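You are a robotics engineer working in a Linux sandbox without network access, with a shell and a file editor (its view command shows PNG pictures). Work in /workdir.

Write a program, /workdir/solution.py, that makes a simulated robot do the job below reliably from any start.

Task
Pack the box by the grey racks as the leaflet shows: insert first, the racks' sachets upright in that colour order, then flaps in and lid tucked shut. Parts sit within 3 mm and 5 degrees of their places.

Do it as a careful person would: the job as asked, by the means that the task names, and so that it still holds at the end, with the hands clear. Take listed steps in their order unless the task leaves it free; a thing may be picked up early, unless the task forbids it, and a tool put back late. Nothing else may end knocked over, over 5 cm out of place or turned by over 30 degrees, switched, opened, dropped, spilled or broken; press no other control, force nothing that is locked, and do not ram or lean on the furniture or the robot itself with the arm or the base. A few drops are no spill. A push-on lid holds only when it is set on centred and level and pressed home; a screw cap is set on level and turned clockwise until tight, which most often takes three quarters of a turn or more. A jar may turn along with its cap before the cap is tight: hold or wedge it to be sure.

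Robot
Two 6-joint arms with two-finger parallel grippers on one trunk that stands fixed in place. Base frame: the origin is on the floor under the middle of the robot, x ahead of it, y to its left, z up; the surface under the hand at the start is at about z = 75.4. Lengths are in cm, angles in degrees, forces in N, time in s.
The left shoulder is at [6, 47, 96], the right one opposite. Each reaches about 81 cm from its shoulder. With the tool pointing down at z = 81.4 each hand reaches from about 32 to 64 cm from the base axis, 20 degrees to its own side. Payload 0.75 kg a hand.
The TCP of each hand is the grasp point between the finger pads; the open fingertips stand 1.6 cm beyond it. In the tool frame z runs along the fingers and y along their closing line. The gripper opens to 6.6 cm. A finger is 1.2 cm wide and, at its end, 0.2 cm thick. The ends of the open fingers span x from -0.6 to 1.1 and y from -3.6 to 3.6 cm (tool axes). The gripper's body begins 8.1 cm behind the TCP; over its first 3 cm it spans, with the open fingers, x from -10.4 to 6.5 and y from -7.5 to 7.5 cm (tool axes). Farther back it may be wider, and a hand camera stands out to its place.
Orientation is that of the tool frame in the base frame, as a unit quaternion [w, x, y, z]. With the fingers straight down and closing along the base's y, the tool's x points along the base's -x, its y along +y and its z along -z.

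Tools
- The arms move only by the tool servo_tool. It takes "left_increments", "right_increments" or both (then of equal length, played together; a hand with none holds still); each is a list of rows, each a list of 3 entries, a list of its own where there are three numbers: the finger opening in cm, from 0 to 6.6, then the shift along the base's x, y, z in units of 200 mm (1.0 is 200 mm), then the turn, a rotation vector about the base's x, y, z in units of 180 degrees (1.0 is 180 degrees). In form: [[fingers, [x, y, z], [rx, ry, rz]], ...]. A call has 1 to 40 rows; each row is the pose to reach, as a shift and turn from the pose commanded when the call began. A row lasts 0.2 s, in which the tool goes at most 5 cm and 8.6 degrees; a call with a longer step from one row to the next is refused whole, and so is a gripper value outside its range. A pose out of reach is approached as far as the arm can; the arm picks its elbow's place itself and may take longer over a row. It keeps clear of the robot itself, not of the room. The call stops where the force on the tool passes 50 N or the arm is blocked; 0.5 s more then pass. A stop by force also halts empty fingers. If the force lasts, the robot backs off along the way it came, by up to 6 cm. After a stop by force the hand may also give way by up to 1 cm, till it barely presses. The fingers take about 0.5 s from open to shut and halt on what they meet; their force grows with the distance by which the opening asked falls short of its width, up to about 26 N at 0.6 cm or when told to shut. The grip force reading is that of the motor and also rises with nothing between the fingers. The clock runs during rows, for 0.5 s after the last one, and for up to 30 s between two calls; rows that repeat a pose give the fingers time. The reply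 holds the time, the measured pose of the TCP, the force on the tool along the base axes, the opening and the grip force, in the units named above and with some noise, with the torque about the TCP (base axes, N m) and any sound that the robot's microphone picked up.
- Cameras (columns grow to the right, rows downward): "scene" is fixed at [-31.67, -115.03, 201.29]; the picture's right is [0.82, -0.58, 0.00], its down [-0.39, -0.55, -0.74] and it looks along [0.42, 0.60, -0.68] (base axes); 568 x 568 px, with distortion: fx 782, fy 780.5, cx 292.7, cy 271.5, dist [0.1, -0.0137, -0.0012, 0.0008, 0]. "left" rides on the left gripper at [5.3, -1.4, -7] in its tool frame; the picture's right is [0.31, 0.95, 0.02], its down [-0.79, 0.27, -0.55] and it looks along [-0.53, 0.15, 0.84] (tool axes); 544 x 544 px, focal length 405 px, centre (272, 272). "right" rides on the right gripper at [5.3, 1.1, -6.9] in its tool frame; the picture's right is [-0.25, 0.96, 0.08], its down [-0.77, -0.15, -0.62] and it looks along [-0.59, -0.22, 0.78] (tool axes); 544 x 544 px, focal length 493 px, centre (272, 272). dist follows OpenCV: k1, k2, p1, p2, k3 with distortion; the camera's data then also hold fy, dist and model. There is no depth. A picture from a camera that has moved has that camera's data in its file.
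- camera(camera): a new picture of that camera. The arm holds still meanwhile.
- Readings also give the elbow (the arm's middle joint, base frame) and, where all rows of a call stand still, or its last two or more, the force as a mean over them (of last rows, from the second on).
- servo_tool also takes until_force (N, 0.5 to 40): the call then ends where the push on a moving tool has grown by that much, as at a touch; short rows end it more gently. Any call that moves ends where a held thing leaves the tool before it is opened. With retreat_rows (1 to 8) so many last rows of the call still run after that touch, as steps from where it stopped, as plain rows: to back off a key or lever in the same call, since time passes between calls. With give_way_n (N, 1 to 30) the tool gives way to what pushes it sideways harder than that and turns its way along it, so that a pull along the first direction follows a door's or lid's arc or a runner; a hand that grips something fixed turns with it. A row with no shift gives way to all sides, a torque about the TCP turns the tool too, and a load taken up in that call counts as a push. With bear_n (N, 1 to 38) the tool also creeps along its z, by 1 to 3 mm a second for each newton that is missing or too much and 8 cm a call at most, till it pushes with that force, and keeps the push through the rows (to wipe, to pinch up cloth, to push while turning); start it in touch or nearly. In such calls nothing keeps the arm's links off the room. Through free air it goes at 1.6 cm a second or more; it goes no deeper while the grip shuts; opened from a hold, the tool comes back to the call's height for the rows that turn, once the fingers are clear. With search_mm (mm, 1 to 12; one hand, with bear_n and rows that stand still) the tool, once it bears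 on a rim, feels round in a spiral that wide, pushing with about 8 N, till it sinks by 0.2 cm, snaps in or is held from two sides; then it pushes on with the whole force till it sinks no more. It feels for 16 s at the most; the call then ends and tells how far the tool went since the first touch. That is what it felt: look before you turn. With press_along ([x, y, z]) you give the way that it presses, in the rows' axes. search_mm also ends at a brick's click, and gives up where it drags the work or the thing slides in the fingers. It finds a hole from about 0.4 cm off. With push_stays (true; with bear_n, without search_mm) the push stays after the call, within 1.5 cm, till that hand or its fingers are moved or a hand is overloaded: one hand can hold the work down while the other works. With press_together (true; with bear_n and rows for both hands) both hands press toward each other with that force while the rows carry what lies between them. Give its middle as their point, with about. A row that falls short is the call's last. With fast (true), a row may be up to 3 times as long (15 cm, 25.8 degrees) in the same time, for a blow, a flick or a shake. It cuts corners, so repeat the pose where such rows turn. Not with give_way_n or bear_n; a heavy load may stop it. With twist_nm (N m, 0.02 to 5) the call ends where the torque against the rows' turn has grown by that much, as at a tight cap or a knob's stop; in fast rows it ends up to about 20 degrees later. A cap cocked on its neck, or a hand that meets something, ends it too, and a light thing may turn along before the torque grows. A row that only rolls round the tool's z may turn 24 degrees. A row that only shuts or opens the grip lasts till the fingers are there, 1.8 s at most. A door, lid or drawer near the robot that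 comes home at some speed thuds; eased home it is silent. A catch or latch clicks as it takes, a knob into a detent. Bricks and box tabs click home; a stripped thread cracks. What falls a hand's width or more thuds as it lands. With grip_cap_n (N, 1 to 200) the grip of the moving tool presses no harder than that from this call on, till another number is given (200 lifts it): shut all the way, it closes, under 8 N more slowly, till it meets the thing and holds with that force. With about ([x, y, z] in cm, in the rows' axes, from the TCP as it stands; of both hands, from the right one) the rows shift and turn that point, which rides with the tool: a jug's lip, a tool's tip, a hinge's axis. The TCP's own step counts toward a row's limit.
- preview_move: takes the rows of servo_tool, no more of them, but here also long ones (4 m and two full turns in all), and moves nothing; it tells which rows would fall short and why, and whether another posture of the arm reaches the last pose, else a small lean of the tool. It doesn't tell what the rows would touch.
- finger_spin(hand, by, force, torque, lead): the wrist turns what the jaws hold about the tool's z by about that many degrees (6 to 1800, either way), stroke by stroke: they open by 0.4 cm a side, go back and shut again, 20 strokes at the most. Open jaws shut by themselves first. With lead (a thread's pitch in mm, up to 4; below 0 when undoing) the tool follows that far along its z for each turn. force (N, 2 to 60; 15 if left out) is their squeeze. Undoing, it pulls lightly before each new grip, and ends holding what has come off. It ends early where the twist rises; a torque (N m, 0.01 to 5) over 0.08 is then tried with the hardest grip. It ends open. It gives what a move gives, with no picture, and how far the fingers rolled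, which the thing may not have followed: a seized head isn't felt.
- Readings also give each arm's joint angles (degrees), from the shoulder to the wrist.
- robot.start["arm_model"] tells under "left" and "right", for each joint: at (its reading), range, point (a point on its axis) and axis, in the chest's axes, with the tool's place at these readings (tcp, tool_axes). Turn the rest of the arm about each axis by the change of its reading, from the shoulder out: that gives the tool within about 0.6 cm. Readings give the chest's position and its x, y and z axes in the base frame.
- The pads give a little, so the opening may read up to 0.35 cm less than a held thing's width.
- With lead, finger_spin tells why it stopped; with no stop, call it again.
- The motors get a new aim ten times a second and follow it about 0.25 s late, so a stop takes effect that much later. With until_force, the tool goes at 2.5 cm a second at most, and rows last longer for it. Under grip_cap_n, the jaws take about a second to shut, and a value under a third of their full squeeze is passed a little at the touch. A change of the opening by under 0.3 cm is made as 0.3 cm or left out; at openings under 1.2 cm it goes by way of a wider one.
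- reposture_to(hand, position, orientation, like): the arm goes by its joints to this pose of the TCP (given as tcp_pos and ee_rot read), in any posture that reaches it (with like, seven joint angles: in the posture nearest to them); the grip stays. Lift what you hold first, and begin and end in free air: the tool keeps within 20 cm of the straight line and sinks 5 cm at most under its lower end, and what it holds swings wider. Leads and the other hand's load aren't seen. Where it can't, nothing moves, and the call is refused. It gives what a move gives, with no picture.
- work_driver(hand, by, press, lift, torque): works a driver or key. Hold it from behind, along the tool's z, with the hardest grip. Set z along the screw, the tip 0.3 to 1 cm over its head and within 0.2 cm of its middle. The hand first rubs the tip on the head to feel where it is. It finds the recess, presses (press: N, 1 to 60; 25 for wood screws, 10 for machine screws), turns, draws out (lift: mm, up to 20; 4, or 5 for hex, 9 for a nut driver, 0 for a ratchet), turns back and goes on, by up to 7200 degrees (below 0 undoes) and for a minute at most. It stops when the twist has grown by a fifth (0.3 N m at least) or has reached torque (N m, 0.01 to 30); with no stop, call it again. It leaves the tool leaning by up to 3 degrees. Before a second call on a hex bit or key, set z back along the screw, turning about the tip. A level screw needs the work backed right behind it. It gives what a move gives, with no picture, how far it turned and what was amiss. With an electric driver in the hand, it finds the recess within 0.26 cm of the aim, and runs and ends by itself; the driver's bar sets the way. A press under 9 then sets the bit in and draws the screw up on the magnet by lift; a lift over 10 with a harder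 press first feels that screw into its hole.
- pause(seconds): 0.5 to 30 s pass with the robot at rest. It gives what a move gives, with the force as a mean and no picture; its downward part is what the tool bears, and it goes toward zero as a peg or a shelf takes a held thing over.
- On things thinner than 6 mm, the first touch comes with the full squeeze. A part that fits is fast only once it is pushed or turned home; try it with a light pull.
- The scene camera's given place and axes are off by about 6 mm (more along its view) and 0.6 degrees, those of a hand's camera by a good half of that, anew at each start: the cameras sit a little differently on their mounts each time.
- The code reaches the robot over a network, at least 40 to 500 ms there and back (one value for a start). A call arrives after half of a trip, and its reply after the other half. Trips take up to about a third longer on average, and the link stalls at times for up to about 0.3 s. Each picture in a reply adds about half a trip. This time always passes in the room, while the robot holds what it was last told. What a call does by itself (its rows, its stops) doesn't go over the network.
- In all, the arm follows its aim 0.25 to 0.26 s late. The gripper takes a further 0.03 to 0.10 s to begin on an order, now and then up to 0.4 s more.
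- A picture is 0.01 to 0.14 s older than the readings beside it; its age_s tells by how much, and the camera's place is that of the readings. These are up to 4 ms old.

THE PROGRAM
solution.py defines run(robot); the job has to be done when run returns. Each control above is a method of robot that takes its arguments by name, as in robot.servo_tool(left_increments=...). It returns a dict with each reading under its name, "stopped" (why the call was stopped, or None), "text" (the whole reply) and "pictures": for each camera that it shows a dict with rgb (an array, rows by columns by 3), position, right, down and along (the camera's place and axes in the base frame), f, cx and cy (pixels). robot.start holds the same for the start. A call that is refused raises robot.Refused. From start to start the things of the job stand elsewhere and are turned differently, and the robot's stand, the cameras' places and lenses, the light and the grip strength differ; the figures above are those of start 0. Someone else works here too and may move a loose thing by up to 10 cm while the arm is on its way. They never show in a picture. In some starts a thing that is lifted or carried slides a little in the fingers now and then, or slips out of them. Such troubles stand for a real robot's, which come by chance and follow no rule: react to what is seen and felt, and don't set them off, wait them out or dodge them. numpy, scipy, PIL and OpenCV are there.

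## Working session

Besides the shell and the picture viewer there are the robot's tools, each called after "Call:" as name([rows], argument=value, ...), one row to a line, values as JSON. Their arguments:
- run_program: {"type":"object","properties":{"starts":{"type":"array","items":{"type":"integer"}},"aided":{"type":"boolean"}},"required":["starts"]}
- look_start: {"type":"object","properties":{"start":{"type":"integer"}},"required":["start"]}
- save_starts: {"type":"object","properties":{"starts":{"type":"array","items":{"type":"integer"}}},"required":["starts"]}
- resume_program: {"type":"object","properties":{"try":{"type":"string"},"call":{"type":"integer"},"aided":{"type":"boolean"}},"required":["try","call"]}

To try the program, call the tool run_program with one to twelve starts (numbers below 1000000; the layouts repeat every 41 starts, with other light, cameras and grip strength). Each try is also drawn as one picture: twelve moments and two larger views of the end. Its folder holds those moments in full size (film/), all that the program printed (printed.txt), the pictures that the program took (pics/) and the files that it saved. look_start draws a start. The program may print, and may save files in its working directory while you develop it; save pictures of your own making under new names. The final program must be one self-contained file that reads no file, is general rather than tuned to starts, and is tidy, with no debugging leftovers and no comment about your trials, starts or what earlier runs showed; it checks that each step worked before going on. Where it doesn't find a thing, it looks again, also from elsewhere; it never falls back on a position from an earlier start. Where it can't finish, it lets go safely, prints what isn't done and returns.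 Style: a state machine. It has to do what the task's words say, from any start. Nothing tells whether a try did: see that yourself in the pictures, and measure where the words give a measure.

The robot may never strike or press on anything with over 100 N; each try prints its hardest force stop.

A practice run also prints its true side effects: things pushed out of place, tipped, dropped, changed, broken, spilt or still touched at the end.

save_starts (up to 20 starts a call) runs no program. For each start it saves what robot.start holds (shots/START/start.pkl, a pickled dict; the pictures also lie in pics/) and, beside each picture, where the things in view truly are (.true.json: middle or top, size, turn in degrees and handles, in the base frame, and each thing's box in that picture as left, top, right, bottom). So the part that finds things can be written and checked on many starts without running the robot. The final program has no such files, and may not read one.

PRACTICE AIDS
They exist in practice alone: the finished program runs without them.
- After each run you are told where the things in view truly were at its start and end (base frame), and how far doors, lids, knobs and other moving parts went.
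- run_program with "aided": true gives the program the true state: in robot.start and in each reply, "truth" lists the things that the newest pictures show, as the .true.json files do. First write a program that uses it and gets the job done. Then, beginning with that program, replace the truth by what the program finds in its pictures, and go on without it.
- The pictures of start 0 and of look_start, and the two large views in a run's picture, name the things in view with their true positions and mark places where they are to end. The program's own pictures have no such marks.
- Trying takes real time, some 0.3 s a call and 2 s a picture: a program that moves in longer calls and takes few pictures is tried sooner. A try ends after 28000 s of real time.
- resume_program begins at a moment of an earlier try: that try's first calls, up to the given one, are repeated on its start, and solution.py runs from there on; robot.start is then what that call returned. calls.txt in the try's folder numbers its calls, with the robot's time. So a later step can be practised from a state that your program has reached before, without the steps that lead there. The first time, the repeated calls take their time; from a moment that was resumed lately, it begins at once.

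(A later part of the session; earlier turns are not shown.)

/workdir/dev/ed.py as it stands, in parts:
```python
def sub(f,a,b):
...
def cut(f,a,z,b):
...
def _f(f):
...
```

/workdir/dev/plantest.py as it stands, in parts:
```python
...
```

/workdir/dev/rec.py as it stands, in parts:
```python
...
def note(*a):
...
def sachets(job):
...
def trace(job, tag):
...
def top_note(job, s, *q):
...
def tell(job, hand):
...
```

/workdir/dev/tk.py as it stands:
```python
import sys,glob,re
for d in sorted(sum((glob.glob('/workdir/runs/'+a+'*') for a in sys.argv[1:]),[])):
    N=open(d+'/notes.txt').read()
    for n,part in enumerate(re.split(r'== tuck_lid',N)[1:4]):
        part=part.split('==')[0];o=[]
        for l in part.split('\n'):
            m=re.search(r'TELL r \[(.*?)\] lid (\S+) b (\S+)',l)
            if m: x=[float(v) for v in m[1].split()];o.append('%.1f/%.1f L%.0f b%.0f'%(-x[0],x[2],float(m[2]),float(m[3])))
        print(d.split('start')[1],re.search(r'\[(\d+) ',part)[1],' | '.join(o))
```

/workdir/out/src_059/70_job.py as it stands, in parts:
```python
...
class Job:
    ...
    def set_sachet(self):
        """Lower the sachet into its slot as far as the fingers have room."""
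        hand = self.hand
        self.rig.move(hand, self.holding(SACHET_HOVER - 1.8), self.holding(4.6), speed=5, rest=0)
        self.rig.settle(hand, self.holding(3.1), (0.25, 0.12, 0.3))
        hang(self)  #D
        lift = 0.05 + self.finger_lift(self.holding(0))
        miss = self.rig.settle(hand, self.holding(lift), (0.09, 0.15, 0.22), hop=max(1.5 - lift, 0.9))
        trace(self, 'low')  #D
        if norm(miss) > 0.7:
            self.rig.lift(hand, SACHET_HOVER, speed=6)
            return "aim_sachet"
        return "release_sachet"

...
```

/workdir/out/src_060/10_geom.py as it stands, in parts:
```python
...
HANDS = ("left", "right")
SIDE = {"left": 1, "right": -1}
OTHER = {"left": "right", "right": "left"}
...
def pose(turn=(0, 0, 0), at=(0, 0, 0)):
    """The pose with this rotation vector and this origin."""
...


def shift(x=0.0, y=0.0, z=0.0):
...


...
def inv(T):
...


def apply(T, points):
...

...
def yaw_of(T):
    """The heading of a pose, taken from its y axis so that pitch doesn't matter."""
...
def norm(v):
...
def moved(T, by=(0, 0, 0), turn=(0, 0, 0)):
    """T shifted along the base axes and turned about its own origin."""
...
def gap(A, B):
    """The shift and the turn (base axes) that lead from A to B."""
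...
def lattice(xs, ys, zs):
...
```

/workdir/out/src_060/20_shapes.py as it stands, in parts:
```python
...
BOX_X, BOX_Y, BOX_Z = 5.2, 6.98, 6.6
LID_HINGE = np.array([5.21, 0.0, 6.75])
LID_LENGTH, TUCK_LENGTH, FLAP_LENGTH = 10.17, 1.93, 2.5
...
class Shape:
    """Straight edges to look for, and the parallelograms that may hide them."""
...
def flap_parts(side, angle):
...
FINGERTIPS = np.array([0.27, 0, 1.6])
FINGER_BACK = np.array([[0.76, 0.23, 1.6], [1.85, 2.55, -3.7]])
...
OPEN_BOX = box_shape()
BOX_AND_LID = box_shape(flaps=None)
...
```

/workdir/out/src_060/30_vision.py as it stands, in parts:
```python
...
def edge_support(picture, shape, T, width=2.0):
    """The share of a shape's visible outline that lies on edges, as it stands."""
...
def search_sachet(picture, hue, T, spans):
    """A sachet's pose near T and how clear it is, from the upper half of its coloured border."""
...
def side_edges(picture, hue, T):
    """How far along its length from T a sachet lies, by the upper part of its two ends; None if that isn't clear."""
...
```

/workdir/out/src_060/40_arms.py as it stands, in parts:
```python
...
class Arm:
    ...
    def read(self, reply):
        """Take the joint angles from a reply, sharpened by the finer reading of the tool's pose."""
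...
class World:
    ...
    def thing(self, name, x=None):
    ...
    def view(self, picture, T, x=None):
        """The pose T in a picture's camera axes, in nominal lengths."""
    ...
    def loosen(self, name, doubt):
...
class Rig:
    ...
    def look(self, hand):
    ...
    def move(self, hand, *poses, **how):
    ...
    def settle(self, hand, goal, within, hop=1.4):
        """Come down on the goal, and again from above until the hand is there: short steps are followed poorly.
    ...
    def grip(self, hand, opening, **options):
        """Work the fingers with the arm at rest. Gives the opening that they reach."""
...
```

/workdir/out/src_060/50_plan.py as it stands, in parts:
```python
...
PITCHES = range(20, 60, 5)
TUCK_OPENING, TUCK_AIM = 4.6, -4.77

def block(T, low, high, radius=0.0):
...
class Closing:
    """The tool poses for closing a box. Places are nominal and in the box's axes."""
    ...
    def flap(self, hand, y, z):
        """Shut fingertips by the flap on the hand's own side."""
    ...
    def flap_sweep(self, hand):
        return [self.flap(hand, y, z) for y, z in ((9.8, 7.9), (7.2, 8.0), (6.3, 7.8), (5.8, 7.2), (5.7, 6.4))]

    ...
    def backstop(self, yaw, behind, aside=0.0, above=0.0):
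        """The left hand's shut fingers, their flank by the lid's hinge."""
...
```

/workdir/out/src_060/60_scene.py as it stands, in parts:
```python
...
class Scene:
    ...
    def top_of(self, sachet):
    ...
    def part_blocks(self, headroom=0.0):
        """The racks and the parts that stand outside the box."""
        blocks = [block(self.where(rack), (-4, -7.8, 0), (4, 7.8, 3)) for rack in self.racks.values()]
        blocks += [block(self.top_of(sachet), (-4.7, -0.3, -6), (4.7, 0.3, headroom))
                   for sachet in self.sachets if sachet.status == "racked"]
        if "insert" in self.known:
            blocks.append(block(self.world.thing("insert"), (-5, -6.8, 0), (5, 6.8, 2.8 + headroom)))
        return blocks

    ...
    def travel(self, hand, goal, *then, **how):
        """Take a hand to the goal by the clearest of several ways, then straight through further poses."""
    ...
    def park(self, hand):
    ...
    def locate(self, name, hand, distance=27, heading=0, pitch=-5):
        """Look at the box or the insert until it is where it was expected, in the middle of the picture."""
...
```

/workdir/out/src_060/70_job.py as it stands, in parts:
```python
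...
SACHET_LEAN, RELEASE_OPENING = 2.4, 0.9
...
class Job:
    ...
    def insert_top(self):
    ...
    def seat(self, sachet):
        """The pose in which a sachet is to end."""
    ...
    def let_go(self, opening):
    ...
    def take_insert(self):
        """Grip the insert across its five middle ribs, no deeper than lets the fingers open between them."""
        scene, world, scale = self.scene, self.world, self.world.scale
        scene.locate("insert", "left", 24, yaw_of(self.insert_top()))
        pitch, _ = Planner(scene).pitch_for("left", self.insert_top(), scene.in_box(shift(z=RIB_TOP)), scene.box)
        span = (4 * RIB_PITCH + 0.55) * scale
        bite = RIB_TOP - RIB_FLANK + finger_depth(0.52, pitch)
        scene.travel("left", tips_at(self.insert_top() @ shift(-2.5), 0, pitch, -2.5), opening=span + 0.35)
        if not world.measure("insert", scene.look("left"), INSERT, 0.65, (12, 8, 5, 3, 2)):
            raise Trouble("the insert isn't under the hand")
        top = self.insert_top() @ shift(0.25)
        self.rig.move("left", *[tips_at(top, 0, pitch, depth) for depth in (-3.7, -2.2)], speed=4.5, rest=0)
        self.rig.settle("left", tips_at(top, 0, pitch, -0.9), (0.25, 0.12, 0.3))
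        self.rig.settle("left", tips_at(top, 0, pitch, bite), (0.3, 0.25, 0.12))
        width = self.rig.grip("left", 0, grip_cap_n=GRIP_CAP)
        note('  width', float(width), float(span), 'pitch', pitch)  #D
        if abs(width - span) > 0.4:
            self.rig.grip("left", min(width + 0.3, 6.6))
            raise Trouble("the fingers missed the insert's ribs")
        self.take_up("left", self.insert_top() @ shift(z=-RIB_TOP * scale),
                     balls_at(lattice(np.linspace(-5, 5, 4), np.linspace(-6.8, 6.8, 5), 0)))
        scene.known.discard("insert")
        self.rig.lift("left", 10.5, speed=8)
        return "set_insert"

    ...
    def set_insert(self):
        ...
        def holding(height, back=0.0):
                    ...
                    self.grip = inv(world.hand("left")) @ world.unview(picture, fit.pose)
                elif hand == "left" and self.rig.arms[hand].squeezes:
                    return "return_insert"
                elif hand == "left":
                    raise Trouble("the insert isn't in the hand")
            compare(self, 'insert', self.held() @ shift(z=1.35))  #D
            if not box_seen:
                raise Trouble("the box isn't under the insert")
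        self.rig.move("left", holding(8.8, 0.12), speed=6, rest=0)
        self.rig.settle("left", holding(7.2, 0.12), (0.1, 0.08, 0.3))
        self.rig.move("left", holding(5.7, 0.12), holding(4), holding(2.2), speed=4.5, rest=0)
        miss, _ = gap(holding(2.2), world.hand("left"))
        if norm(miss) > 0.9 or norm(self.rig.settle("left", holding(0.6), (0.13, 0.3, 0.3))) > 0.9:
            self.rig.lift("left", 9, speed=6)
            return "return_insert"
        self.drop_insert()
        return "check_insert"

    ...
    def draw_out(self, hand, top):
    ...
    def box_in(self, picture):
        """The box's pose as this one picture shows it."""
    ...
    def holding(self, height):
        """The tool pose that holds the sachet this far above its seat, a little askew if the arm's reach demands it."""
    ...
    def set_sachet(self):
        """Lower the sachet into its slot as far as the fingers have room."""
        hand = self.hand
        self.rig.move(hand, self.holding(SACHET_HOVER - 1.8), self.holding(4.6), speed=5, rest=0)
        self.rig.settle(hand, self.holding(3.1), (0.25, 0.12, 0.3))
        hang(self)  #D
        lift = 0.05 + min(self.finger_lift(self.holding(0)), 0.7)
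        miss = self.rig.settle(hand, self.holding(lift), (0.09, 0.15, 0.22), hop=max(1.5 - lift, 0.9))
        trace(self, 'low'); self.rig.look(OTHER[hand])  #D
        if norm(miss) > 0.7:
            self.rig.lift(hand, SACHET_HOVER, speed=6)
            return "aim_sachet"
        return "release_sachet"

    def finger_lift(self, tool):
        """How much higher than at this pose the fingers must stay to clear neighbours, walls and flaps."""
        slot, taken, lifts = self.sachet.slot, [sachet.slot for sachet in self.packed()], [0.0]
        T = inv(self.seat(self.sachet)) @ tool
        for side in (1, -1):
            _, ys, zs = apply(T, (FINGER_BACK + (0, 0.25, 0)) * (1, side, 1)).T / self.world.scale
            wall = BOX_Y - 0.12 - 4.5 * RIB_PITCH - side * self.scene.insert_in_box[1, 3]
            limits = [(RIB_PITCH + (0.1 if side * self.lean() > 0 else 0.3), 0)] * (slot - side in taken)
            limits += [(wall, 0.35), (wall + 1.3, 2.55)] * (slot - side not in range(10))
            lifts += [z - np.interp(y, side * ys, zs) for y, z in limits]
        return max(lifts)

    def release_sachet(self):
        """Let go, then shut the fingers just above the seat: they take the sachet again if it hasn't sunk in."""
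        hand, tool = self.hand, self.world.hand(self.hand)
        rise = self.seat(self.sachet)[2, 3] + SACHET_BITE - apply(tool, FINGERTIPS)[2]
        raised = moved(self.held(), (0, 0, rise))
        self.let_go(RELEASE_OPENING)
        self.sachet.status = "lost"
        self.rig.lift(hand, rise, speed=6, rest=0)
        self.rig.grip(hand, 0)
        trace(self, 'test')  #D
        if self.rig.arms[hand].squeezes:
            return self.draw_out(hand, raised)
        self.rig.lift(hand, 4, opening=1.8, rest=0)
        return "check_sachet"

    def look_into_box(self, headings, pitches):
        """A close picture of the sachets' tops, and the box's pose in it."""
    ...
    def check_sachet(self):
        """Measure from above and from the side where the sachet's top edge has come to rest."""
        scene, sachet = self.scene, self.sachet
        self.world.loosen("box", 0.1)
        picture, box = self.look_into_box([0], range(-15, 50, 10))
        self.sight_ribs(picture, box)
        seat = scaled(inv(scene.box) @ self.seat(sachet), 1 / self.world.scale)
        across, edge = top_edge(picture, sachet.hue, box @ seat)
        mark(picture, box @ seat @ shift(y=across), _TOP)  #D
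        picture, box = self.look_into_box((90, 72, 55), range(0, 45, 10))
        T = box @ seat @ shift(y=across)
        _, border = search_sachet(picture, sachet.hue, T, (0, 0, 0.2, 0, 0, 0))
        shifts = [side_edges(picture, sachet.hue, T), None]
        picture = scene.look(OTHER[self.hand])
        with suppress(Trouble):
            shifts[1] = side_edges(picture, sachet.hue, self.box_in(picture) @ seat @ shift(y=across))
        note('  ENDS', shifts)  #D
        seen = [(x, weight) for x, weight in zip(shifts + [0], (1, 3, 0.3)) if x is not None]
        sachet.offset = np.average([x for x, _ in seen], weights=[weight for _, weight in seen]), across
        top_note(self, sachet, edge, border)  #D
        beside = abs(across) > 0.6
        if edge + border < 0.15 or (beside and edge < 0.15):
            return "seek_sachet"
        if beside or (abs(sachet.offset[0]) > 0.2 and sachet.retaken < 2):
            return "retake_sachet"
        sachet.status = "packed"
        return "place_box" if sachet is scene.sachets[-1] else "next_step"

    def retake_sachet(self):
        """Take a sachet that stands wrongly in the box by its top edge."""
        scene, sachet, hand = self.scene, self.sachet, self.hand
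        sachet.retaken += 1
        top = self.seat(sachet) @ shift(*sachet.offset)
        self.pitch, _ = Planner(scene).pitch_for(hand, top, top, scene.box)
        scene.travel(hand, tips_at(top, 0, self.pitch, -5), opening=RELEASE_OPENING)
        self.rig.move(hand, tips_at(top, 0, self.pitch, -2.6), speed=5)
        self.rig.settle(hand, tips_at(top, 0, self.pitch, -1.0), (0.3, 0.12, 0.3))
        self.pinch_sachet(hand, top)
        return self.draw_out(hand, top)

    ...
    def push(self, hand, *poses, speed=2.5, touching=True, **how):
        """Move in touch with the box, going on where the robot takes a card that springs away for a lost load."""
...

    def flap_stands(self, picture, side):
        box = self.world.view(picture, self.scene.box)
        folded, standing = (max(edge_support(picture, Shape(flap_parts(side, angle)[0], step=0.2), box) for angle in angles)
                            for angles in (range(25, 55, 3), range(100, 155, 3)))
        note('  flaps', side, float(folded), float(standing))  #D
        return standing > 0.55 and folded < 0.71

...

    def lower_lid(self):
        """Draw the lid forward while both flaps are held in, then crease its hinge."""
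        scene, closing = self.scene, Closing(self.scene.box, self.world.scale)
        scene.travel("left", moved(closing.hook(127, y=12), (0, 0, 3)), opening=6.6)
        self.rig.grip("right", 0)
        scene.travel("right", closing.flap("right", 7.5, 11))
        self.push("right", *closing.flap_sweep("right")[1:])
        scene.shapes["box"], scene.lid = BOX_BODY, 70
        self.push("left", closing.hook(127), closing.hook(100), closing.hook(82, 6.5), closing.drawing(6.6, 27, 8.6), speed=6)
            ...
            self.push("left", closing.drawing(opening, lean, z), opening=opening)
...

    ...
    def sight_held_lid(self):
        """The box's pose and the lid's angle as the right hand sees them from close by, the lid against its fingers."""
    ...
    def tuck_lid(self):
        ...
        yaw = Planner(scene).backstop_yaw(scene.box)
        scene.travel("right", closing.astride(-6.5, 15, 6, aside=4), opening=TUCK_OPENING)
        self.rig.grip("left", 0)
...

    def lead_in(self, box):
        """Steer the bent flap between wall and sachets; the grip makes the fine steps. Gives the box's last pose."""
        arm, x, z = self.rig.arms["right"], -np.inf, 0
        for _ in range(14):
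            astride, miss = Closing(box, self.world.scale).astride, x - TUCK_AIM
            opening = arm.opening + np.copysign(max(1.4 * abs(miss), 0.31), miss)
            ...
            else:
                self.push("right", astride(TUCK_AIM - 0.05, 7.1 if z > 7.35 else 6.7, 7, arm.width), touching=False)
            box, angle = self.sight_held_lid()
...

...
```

```bash
cd /workdir; cat dev/rec.py | head -150; cat dev/x_close.py; cat dev/judge.py | head -60
```

```text
# ---- development recorder
import pickle as _pickle, traceback as _tb, time as _time
class _Rec:
    def __init__(s, robot):
        s._r = robot; s.start = robot.start; s.Refused = robot.Refused; s.log = [('start', {}, robot.start)]; s.lines = []; s.t = 0
    def __getattr__(s, name):
        def call(**kw):
            try: r = getattr(s._r, name)(**kw)
            except s.Refused as e:
                s.log.append((name, kw, {'refused': str(e)})); note('REFUSED', e); raise
            s.log.append((name, kw, r)); s.t = r.get('time_s', s.t)
            if r.get('stopped'): note('STOPPED', r['stopped'])
            odd = [l for l in r.get('text', '').split('\n') if not l.startswith(('left_', 'right_', 'time_s', 'chest', 'taken', 'left joints', 'right joints', 'truth'))]
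            if odd: note('TEXT', *odd)
            return r
        return call
_REC = None
def note(*a):
    with np.printoptions(precision=2, suppress=True, linewidth=200):
        _REC.lines.append('[%d %.0fs] ' % (len(_REC.log) - 1, _REC.t) + ' '.join('%.2f' % x if isinstance(x, float) else str(x) for x in a))
def true_things(name, r=None):
    r = r or next(r for _, _, r in _REC.log[::-1] if r.get('truth'))
    return [t for t in r.get('truth', []) if t['name'].endswith(name)]
_measure = World.measure
def _m(self, name, picture, *a, **k):
    f = _measure(self, name, picture, *a, **k)
    note('  measure', name, picture.hand, *((float(f.support), f.count, f.change) if f else ('FAIL',)), '->', self.x[self.part[name]], 'z', float(self.table), 'k %.3f' % self.scale)
    if f: mark(picture, f.pose, a[0])
    return f
World.measure = _m
import io as _io, base64 as _b64, zlib as _zl
_c = [[x, 0, z] for x, z in ((-SACHET_X, 0), (SACHET_X, 0), (SACHET_X, -5.9), (-SACHET_X, -5.9))]
_SACH = Shape([[_c[i], _c[(i + 1) % 4]] for i in range(4)], step=.3)
def mark(picture, T, shape=_SACH):
    r = next(r for _, k, r in _REC.log[::-1] if k.get('camera') == picture.hand)
    r.setdefault('marks', []).append(picture.outline(shape, T)[1])
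def compare(job, name, T):
    rs = [r for _, _, r in _REC.log[::-1] if r.get('truth')]
    if not rs: return
    b = next(t for r in rs for t in true_things('variety box', r)); k = b['size'][0] / 14
    B = pose((0, 0, b['yaw'] + 90), b['centre']) @ shift(z=-3.3 * k)
    mine = apply(inv(job.scene.box), T[:3, 3]); c = [apply(inv(B), t['centre']) for t in true_things(name, rs[0])]
    note('  CMP', name, 'mine', mine, 'true-mine', min(c, key=lambda c: norm(c - mine)) - mine if c else None)
def _last(name):
    return next((t for _, _, r in _REC.log[::-1] if r.get('truth') for t in true_things(name, r)), None)
def _true_box():
    b = _last('variety box')
    if b: k = b['size'][0] / 14; return pose((0, 0, b['yaw'] + 90), b['centre']) @ shift(z=-3.3 * k), k, b
def _true_sachets():
    B, k, b = _true_box(); out = {}; iy = apply(inv(B), _last('insert')['centre'])[1]
    for t in true_things('sachet'):
        c = apply(inv(B), t['corners']); m = apply(inv(B), t['centre']); i = int(round(4.5 - m[1] / RIB_PITCH / k))
        if 0 <= i < 10 and abs(m[0]) < 2 and m[2] >= out.get(i, [0] * 3)[2]:
            out[i] = m[0], m[1] - iy - (4.5 - i) * RIB_PITCH * k, m[2], np.degrees(np.arctan(np.linalg.lstsq(np.c_[c[:, [2, 0]], np.ones(4)], c[:, 1], rcond=None)[0][0])) if np.abs(c[:, 2] - m[2]).min() > 2.3 else np.nan
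    return out
def sachets(job):
    if _true_box(): note('  SACHETS', ' '.join('%d(%.2f %.2f %.0f)' % (i, s[0], s[1], s[3]) for i, s in sorted(_true_sachets().items())), 'ins', apply(inv(_true_box()[0]), _last('insert')['centre']))
def trace(job, tag):
    if not _true_box(): return
    b = _true_box()[2]; s = job.sachet; T = _true_sachets()
    if job.grip is not None: job._g = job.grip
    note('  TRACE', tag, 'ctl', difference(job.seat(s), job.world.hand(job.hand) @ job._g)[:3], 'roll %.0f' % np.degrees(job.world.hand(job.hand)[2, 1]), 'true', np.array(T.get(s.slot, ())), 'prev', np.array(T.get(s.slot - 1, [0] * 4))[[1, 3]], b['centre'], b['yaw'], b['tilt'])
def hang(job):
    if not _true_box(): return
    B, k, _ = _true_box(); M = inv(job.scene.box) @ job.held()
    a = min((apply(inv(B @ M), t['corners'] + [t['centre']]) for t in true_things('sachet')), key=lambda a: norm(a[4] + [0, 0, 3]))
    note('  HANG', a[4] + [0, 0, 2.95 * k], 'bot', a[a[:, 2] < -4.4, 1], 'top', a[a[:, 2] > -1.4, 1])
_TOP = Shape([[_c[0], _c[1]]], step=1.2)
def top_note(job, s, *q):
    t = _true_sachets().get(s.slot, [np.nan] * 4) if _true_box() else [np.nan] * 4
    note('  TOP', s.slot, np.array(s.offset), 'q', np.array(q), 'true', np.array(t), 'ins', job.scene.insert_in_box[:2, 3])
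def tell(job, hand):
    if not _true_box(): return
    B, k, b = _true_box(); w = job.rig.arms[hand].width / 2; now = lambda n: (_last(n) or {}).get('now')
    note('  TELL', hand[0], apply(inv(B) @ job.world.hand(hand), [.76, -SIDE[hand] * w, 1.6]) / k, 'lid', now('lid'), 'b', 100 - now('tuck flap'), 'w', 2 * w, 'G', _REC.log[-1][2][hand + '_grip_force'], 'lean %.0f' % np.degrees(SIDE[hand] * np.arctan2(*(inv(B) @ job.world.hand(hand))[[2, 0], 1] * [1, SIDE[hand]])), b['centre'], b['yaw'], b['tilt'], _REC.log[-1][2].get('heard') or '', 'flaps', now('left dust flap'), now('right dust flap'))
def truly(job):
    if _true_box(): note('  TRUE lid', _last('lid')['now'], 'b', 100 - _last('tuck flap')['now'])
def _safe(f):
    def g(*a, **k):
        try: f(*a, **k)
        except Exception as e: _REC.lines.append('[0 0s] DEVERR %s %r' % (f.__name__, e))
    return g
for _n in 'note mark compare sachets trace hang top_note tell truly'.split(): globals()[_n] = _safe(globals()[_n])
class _P(_pickle.Pickler):
    def persistent_id(s, o):
        if o is _REC: return '_REC'
        for n in ('EMPTY_BOX', 'OPEN_BOX', 'BOX_AND_LID', 'BOX_BODY', 'INSERT'):
            if o is globals()[n]: return n
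        if isinstance(o, type) and globals().get(o.__name__) is o and o is not Rotation: return o.__name__
class _U(_pickle.Unpickler):
    def persistent_load(s, n): return globals()[n]
_SNAPS = {}
def snapshot(job, state):
    f = _io.BytesIO(); _P(f).dump(job); _SNAPS[len(_REC.log) - 1] = (state, f.getvalue())
    if state != 'next_step': note('==', state, *([job.sachet.slot, job.sachet.hand] if job.sachet else []))
_RESUME = None
def _resume(robot):
    job = _U(_io.BytesIO(_zl.decompress(_b64.b64decode(_RESUME[1])))).load(); job.run(_RESUME[0])
_run = _resume if _RESUME else run
def run(robot):
    global _REC
    _REC = _Rec(robot); t0 = _time.time(); c0 = _time.process_time()
    try: _run(_REC)
    except BaseException:
        note(_tb.format_exc()); print(_tb.format_exc()[-300:])
    finally:
        note('real', _time.time() - t0, 'cpu', _time.process_time() - c0)
        if not getattr(robot, 'replay', False) is True:
            _pickle.dump(_REC.log, open('log.pkl', 'wb')); _pickle.dump(_SNAPS, open('snaps.pkl', 'wb')); open('notes.txt', 'w').write('\n'.join(_REC.lines) + '\n')
def _next(self):
    if self.scene.shapes['box'] is EMPTY_BOX: self.scene.shapes['box'] = OPEN_BOX
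    for s in self.scene.sachets: s.status = 'racked'
    return "check_flaps" if self.scene.lid == LID_OPEN else "check_lid"
Job.next_step = _next
import sys,glob,pickle,re,numpy as np
from collections import Counter
np.set_printoptions(precision=2,suppress=True,linewidth=200)
X=[]
for d in sorted(glob.glob('/workdir/runs/'+sys.argv[1]+'*')):
    try: L=pickle.load(open(d+'/log.pkl','rb'))
    except Exception: print(d,'no log');continue
    rs=[r['truth'] for _,_,r in L if r.get('truth')][::-1]
    N=open(d+'/notes.txt').read();S=Counter(re.findall(r'== (\w+)',N))
    extra={k:v for k,v in S.items() if v>{'take_sachet':10,'aim_sachet':13,'set_sachet':10,'release_sachet':99,'check_sachet':99,'place_box':3,'check_flaps':2,'check_lid':3}.get(k,1) or k.split('_')[0] in('retake','seek','recover','give','return')}
    extra.update({k:N.count(k) for k in ('WEDGED','RELIFT','BENT','TIGHT','STOPPED','DEVERR') if k in N})
    s=''
    if rs:
        last=lambda n:next((t for r in rs for t in r if t['name']==n),{})
        r=next((r for r in rs if sum(t['name'].endswith('sachet') for t in r)==10 and any(t['name']=='variety box' for t in r)),rs[0]);b=next(t for t in r if t['name']=='variety box');k=b['size'][0]/14
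        ss=[t for t in r if t['name'].endswith('sachet')]
        P=np.array([t['centre'] for t in ss])-b['centre'];a=np.radians(b['yaw']+90)
        P=P@np.array([[np.cos(a),-np.sin(a),0],[np.sin(a),np.cos(a),0],[0,0,1]]);o=np.argsort(-P[:,1]);P=P[o];P[:,1]-=(4.5-np.arange(len(P)))*1.268*k
        order=''.join(ss[i]['name'][0] for i in o);X+=list(P[np.abs(P).max(1)<.6])
        ang=[last('variety box '+n).get('now',np.nan) for n in('left dust flap','right dust flap','lid','tuck flap')]
        ok=order=='oollaabbgg' and np.linalg.norm(P,axis=1).max()<0.33 and max(ang[:3])<3 and ang[3]<14
        s='%s max x %.2f y %.2f r %.2f ang %s'%('OK ' if ok else 'BAD',P[np.abs(P[:,0]).argmax(),0],P[np.abs(P[:,1]).argmax(),1],np.linalg.norm(P,axis=1).max(),np.round(ang).astype(int))
    print(d.split('start')[1],s,' '.join('%s:%d'%kv for kv in extra.items()))
if X: X=np.array(X);print('mean',X.mean(0),'std',X.std(0))
```

```bash
cd /workdir; cat > /tmp/e1.py <<'EOF'
exec(open('/workdir/dev/ed.py').read())
# 1 flaps
sub(50,"((9.8, 7.9), (7.2, 8.0), (6.3, 7.8), (5.8, 7.2), (5.7, 6.4))]","((7.8, 7.4), (7.1, 8.0), (6.3, 7.8), (5.8, 7.2), (5.7, 6.4))]")
cut(70,"    def flap_stands(","    def lower_lid(",'''    def flap_is_in(self, picture, side):
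        """Whether a flap's outline shows inside the box. Less proof is asked once it has been folded again and again."""
        box = self.world.view(picture, self.scene.box)
        support = max(edge_support(picture, Shape(flap_parts(side, angle)[0], step=0.2), box) for angle in range(25, 55, 3))
        note('  flaps', side, float(support))  #D
        return support > 0.71 - 0.1 * max(self.visits["fold_flaps", None] - 3, 0)

    def check_flaps(self):
        scene = self.scene
        scene.park("right")
        scene.locate("box", "left", 26, yaw_of(scene.box), 0)
        sachets(self)  #D
        if scene.shapes["box"] is OPEN_BOX:
            return "fold_flaps"
        picture = scene.look("left")
        doubtful = [side for side in SIDE.values() if not self.flap_is_in(picture, side)]
        if doubtful:
            scene.park("left")
            scene.locate("box", "right", 29, yaw_of(scene.box), 0)
            picture = scene.look("right")
            scene.park("right")
        return "lower_lid" if all(self.flap_is_in(picture, side) for side in doubtful) else "fold_flaps"

    def fold_flaps(self):
        """Fold one flap after the other, while the other hand keeps the box from sliding away."""
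        scene, closing = self.scene, Closing(self.scene.box, self.world.scale)
        for hand, z in (("left", 5.9), ("right", 7.3)):
            self.rig.grip(hand, 0)
            scene.travel(hand, closing.flap(hand, 10.3, 11), closing.flap(hand, 10.1, z))
        scene.shapes["box"] = BOX_AND_LID
        self.push("left", closing.flap("left", 7.9, 5.9), touching=False)
        for hand in ("right", "left"):
            self.push(hand, *closing.flap_sweep(hand))
        for hand in HANDS:
            self.push(hand, closing.flap(hand, 5.7, 9), closing.flap(hand, 9, 13), speed=6)
        return "check_flaps"

''')
# 2 end slots
cut(70,"        lift = 0.05 + min(self.finger_lift","        trace(self, 'low')",'''        side = 1 if self.sachet.slot < 5 else -1
        overlap = self.rim_overlap(self.holding(0), side)
        lift = 0.05 + min(2 * overlap, 0.25)
        goal = moved(self.holding(lift), -side * np.clip(overlap - 0.125, 0, 0.3) * self.scene.box[:3, 1])
        if overlap: note('  overlap', float(overlap))  #D
        miss = self.rig.settle(hand, goal, (0.09, 0.15, 0.22), hop=1.5 - lift)
''')
cut(70,"    def finger_lift(","    def release_sachet(",'''    def rim_overlap(self, tool, side):
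        """How far an opened finger would stand beyond the rim of the box's side wall, with the tool at this pose."""
        _, ys, zs = apply(inv(self.scene.box) @ tool, (FINGER_BACK + (0, 0.25, 0)) * (1, side, 1)).T / self.world.scale
        return max(np.interp(BOX_Z, zs, side * ys) - (BOX_Y - 0.12), 0)

''')
sub(70,"trace(self, 'low'); self.rig.look(OTHER[hand])  #D","trace(self, 'low')  #D")
sub(70,'self.world.loosen("box", 0.1)','self.world.loosen("box", 0.25 if sachet.slot in (0, 9) else 0.1)')
# 3 check_sachet
cut(70,"        picture, box = self.look_into_box((90, 72, 55)","    def retake_sachet(",'''        views = [self.look_into_box((90, 72, 55), range(0, 45, 10))]
        picture = scene.look(OTHER[self.hand])
        with suppress(Trouble):
            views.append((picture, self.box_in(picture)))
        views = [(picture, sachet.hue, box @ seat @ shift(y=across)) for picture, box in views]
        border = max(search_sachet(*view, (0, 0, 0.2, 0, 0, 0))[1] for view in views)
        shifts = [side_edges(*view) for view in views]
        note('  ENDS', (shifts + [None])[:2], 'B', np.array([search_sachet(*view, (0, 0, 0.2, 0, 0, 0))[1] for view in views]))  #D
        seen = [(x, weight) for x, weight in zip([0] + shifts, (0.3, 1, 3)) if x is not None]
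        sachet.offset = np.average([x for x, _ in seen], weights=[weight for _, weight in seen]), across
        top_note(self, sachet, edge, border)  #D
        beside = across < -0.72
        if edge + border < 0.15 or (beside and edge < 0.15):
            return "seek_sachet"
        if beside or (abs(sachet.offset[0]) > 0.2 and sachet.retaken < 2):
            return "retake_sachet"
        sachet.status = "packed"
        return "place_box"

''')
# 4 release
cut(70,"        hand, tool = self.hand, self.world.hand(self.hand)\n        rise","        self.rig.grip(hand, 0)\n        trace(self, 'test')",'''        hand, grip = self.hand, self.grip
        self.let_go(RELEASE_OPENING)
        self.sachet.status = "lost"
        lowest = apply(self.world.hand(hand), FINGERTIPS + lattice([-0.85, 0.85], 0, 0))[:, 2].min()
        self.rig.lift(hand, self.seat(self.sachet)[2, 3] + 1.3 - lowest, speed=6, rest=0)
''')
sub(70,"return self.draw_out(hand, raised)","return self.draw_out(hand, self.world.hand(hand) @ shift() @ grip)".replace(" @ shift()",""))
# 5 planner
sub(70,'''        scene.locate("insert", "left", 24, yaw_of(self.insert_top()))
''','''        before = world.thing("insert")
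        if norm(gap(before, scene.locate("insert", "left", 24, yaw_of(self.insert_top())))[0]) > 2:
            return "place_box"
''')
sub(60,'''        blocks += [block(self.top_of(sachet), (-4.7, -0.3, -6), (4.7, 0.3, headroom))''','''        half = 1.3 if headroom else 0.3
        blocks += [block(self.top_of(sachet), (-4.7, -half, -6), (4.7, half, headroom))''')
sub(60,'"""The racks and the parts that stand outside the box."""','"""The racks and the parts that stand outside the box, with room above them for the fingers if wanted."""')
# 6 tuck
sub(50,"TUCK_OPENING, TUCK_AIM = 4.6, -4.77","TUCK_OPENING, TUCK_AIM = 4.6, -4.72")
cut(70,'        scene.travel("right", closing.astride(-6.5, 15, 6, aside=4)',"    def lead_in(",'''        wide = TUCK_OPENING + 1
        scene.travel("right", closing.astride(-7, 15, 6, wide, aside=4), opening=wide)
        self.rig.grip("left", 0)
        scene.travel("left", closing.backstop(yaw, 2, 6, 5))
        self.rig.move("left", closing.backstop(yaw, 1.8, 0, 1.5), speed=8)
        self.rig.settle("left", closing.backstop(yaw, 1.6), (0.6, 0.4, 0.25))
        self.push("left", closing.backstop(yaw, -0.7))
        self.push("right", *[closing.astride(-8.9, z, 6, wide) for z in (11, 8.4)], speed=5, touching=False)
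        (box, angle), stop = self.sight_held_lid(), world.hand("left")
        self.bend_flap(box, angle)
        self.push("left", stop)
        astride = Closing(self.lead_in(box), world.scale).astride
        opening = self.rig.arms["right"].opening
        self.push("right", astride(-5.4, 6.9, 2, opening), astride(-5.6, 6.8, -4, opening))
        self.push("right", *[astride(x, z, 6, opening) for x, z in ((-5.6, 9.5), (-8.3, 10.5), (-8.3, 15))], speed=4)
        self.push("left", closing.backstop(yaw, 1.5), closing.backstop(yaw, 2, 10, 5), speed=6)
        return "check_lid"

    def bend_flap(self, box, angle):
        """Catch the tuck flap's edge from below with the near finger, lower at each try, and bend the flap down."""
        astride = Closing(box, self.world.scale).astride
        edge = LID_HINGE[2] + np.sin(np.radians([angle, angle - 42])) @ (LID_LENGTH, TUCK_LENGTH)
        z = max(min(7.85, edge - 0.35) - 0.15 * (self.visits["tuck_lid", None] - 1), 7)
        self.rig.grip("right", TUCK_OPENING)
        self.rig.settle("right", astride(-6.8, z, min(12.5 * (8.58 - z), 15)), (0.4, 0.25, 0.2))
        tell(self, 'right')  #D
        self.push("right", astride(-6.2, z, min(12.5 * (8.58 - z), 15)), astride(-5.6, 7.7, 13), astride(-5, 7.7, 13), touching=False)

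''')
sub(70,"for _ in range(14):\n            astride, miss","for _ in range(16):\n            astride, miss")
sub(70,"astride(TUCK_AIM - 0.05, 7.1 if z > 7.35 else 6.7, 7, arm.width)","astride(TUCK_AIM - 0.05, 7.35 if z > 7.6 else 7 if z > 7.25 else 6.7, 6, arm.width)")
# 7 insert
s=open(_f(70)).read()
for a in ("holding(8.8, 0.12)","holding(7.2, 0.12)","holding(5.7, 0.12)"): sub(70,a,a.replace("0.12","0.04"))
EOF
grep -n "LID_LENGTH\|TUCK_" src/20_shapes.py | head; python3 /tmp/e1.py && python3 dev/build.py && python3 dev/lint.py; python3 dev/tk.py 060 | head -60
```

```text
8:LID_LENGTH, TUCK_LENGTH, FLAP_LENGTH = 10.17, 1.93, 2.5
9:LID_OPEN, TUCK_OPEN, FLAP_OPEN = 115.0, 37.0, 118.0
55:    return lid_pose(angle) @ pose((0, -bend, 0), (-LID_LENGTH, 0, 0))
67:    crease, tip, far = apply(tuck_pose(angle, bend), [[0, 6.9, 0], [-TUCK_LENGTH, 5.8, 0], [-TUCK_LENGTH, 6.9, 0]])
82:def box_shape(empty=False, lid=(LID_OPEN, TUCK_OPEN), flaps=(FLAP_OPEN, FLAP_OPEN)):
159:BOX_BODY = Shape(box_shape(lid=None, flaps=None).edges, box_shape(lid=(12, TUCK_OPEN), flaps=None).faces)
[(2026, 134), (2040, 135)] 2117
205 444 7.6/8.8 L15 b42 | 5.4/8.0 L17 b79 | 4.9/7.6 L13 b100 | 5.0/7.5 L11 b97 | 5.0/7.0 L5 b94 | 5.2/6.8 L1 b91 | 8.0/14.8 L1 b91
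206 507 7.5/8.6 L14 b40 | 5.4/8.1 L17 b78 | 4.7/7.8 L14 b104 | 4.8/7.3 L9 b98 | 4.9/7.4 L7 b95 | 7.8/14.7 L5 b94
207 518 8.0/8.9 L16 b36 | 5.5/7.9 L18 b75 | 4.8/7.6 L14 b102 | 5.0/7.1 L8 b97 | 5.1/6.9 L2 b92 | 7.9/14.8 L2 b92
208 468 7.3/8.6 L14 b42 | 5.5/7.5 L5 b45 | 5.0/7.3 L2 b44 | 5.2/7.0 L1 b41 | 7.6/15.3 L14 b41
208 489 7.3/8.8 L14 b41 | 5.3/7.7 L5 b44 | 5.1/7.3 L2 b43 | 5.2/7.1 L1 b42 | 7.7/15.3 L12 b41
208 510 7.3/10.6 L13 b41 | 5.1/7.4 L3 b42 | 5.1/7.3 L2 b42 | 5.1/7.1 L1 b39 | 6.3/15.2 L18 b38
209 536 8.6/9.0 L16 b39 | 6.2/7.8 L15 b75 | 5.4/7.5 L11 b98 | 5.5/7.1 L6 b94 | 5.6/7.3 L6 b94 | 8.0/15.3 L5 b94
210 491 6.0/9.0 L20 b37 | 4.9/7.9 L18 b73 | 4.3/7.9 L18 b93 | 4.5/6.9 L6 b78 | 4.8/6.8 L2 b36 | 7.4/15.3 L25 b36
210 515 6.1/8.9 L19 b36 | 4.7/7.9 L19 b77 | 4.5/7.6 L14 b90 | 4.4/7.3 L10 b86 | 4.1/7.5 L11 b102 | 4.2/7.0 L8 b98 | 4.3/7.3 L9 b96 | 6.8/15.3 L25 b42
210 554 6.4/8.9 L18 b42 | 4.8/7.6 L15 b78 | 4.3/7.7 L16 b97 | 4.3/7.3 L10 b93 | 4.2/7.3 L10 b95 | 4.2/6.7 L5 b94 | 4.4/6.7 L0 b91 | 6.6/14.7 L0 b91
211 683 7.7/8.8 L15 b36 | 5.4/7.8 L17 b73 | 4.8/7.5 L12 b96 | 4.7/7.0 L6 b96 | 4.8/7.2 L5 b94 | 7.4/14.8 L5 b94
212 449 7.1/8.9 L14 b38 | 4.8/8.3 L17 b80 | 4.1/8.0 L14 b102 | 4.2/7.7 L10 b98 | 4.3/7.2 L5 b94 | 4.5/7.1 L2 b92 | 7.3/14.9 L0 b90
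213 551 7.9/8.8 L14 b40 | 5.1/7.9 L17 b80 | 4.3/7.9 L18 b101 | 4.9/7.1 L8 b80 | 5.2/6.9 L2 b36 | 7.7/14.8 L18 b36
213 577 8.1/8.7 L13 b36 | 5.0/7.9 L16 b82 | 4.3/7.9 L18 b104 | 4.6/7.3 L10 b99 | 4.6/6.9 L7 b96 | 4.9/6.8 L1 b91 | 7.5/14.6 L-0 b90
214 445 8.0/8.4 L13 b42 | 5.0/8.0 L19 b84 | 4.5/7.9 L17 b104 | 4.8/7.3 L10 b96 | 4.6/7.1 L8 b101 | 4.8/7.0 L4 b93 | 7.8/14.6 L3 b93
216 477 7.5/8.8 L13 b35 | 5.2/8.0 L15 b69 | 3.9/7.9 L15 b110 | 4.5/7.0 L5 b94 | 4.5/7.1 L2 b92 | 7.4/14.8 L2 b92
```

```bash
cd /workdir; timeout 500 python3 dev/plantest.py 2>&1 | tail -45
```

```text
4 (51 3 24) l>(47 1 5) room1.9 way2.6 sl0 I0.1 S4.4 C0.2
12 (50 10 -7) l>(42 11 25) room0.9 way1.0 sl0 I0.1 S5.4 C2.3
13 (54 7 -28) l>(44 8 25) room1.0 way-1.1 sl0 I0.1 S2.8 C0.4
14 (38 -1 95) r>(33 -1 -5) room2.6 way1.9 sl1 I0.1 S0.1 C0.0
15 (49 -7 -22) r>(43 -9 -30) room1.5 way1.5 sl0 I0.7 S2.1 r>(44 -8 15) room2.1 way1.3 sl0 C0.0
18 (47 1 74) l>(44 0 -0) room3.6 way3.0 sl2 I0.1 S1.9 C0.0
36 (52 -1 10) r>(45 0 -0) room1.6 way3.1 sl0 I0.1 S2.8 C0.2
```

```bash
cd /workdir; cat dev/plantest.py | head -30; timeout 570 python3 dev/plantest.py $(seq 0 39) 2>&1 | tail -45
```

```text
exec(open('/workdir/dev/fake.py').read())
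def one(s):
    J=fakejob(s)
    if not J: return
    Sc=J.scene;out='%d (%.0f %.0f %.0f)'%(s,*Sc.box[:2,3],yaw_of(Sc.box));odd=False
    for stage in range(3):
        P=Planner(Sc);B=Sc.box;r=P.place_for(B,J.stages(),HANDS,6 if stage else 1)
        if r: J.world.put('box',r[1][-1],.1);G=Sc.box;sl=P.slide(B,G,HANDS)[2];out+=' %s>(%.0f %.0f %.0f) room%.1f way%.1f sl%.0f'%(r[0][0],*G[:2,3],yaw_of(G),clearance(placed(G,box_balls(P.scale)),P.standing),min(clearance(placed(T,box_balls(P.scale)),P.solid) for T in along([B]+r[1])),sl);odd|=stage>0 or sl>1
        G=Sc.box;st=J.stages()
        c=max(P.pitch_for(h,a,G@t,G)[1] for h,a,t in st[0]) if st else P.work_cost(G,[]);out+=' %s%.1f'%('ISC'[stage],c);odd|=c>2.5
        Sc.known.discard('insert')
        if stage==1:
            for sa in Sc.sachets: sa.status='packed'
    return out*bool(odd)
print(*filter(None,Pool(2).map(one,list(map(int,sys.argv[1:])) or range(40))),sep='\n')
4 (51 3 24) l>(47 1 5) room1.9 way2.6 sl0 I0.1 S4.4 C0.2
12 (50 10 -7) l>(42 11 25) room0.9 way1.0 sl0 I0.1 S5.4 C2.3
13 (54 7 -28) l>(44 8 25) room1.0 way-1.1 sl0 I0.1 S2.8 C0.4
14 (38 -1 95) r>(33 -1 -5) room2.6 way1.9 sl1 I0.1 S0.1 C0.0
15 (49 -7 -22) r>(43 -9 -30) room1.5 way1.5 sl0 I0.7 S2.1 r>(44 -8 15) room2.1 way1.3 sl0 C0.0
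18 (47 1 74) l>(44 0 -0) room3.6 way3.0 sl2 I0.1 S1.9 C0.0
36 (52 -1 10) r>(45 0 -0) room1.6 way3.1 sl0 I0.1 S2.8 C0.2
```

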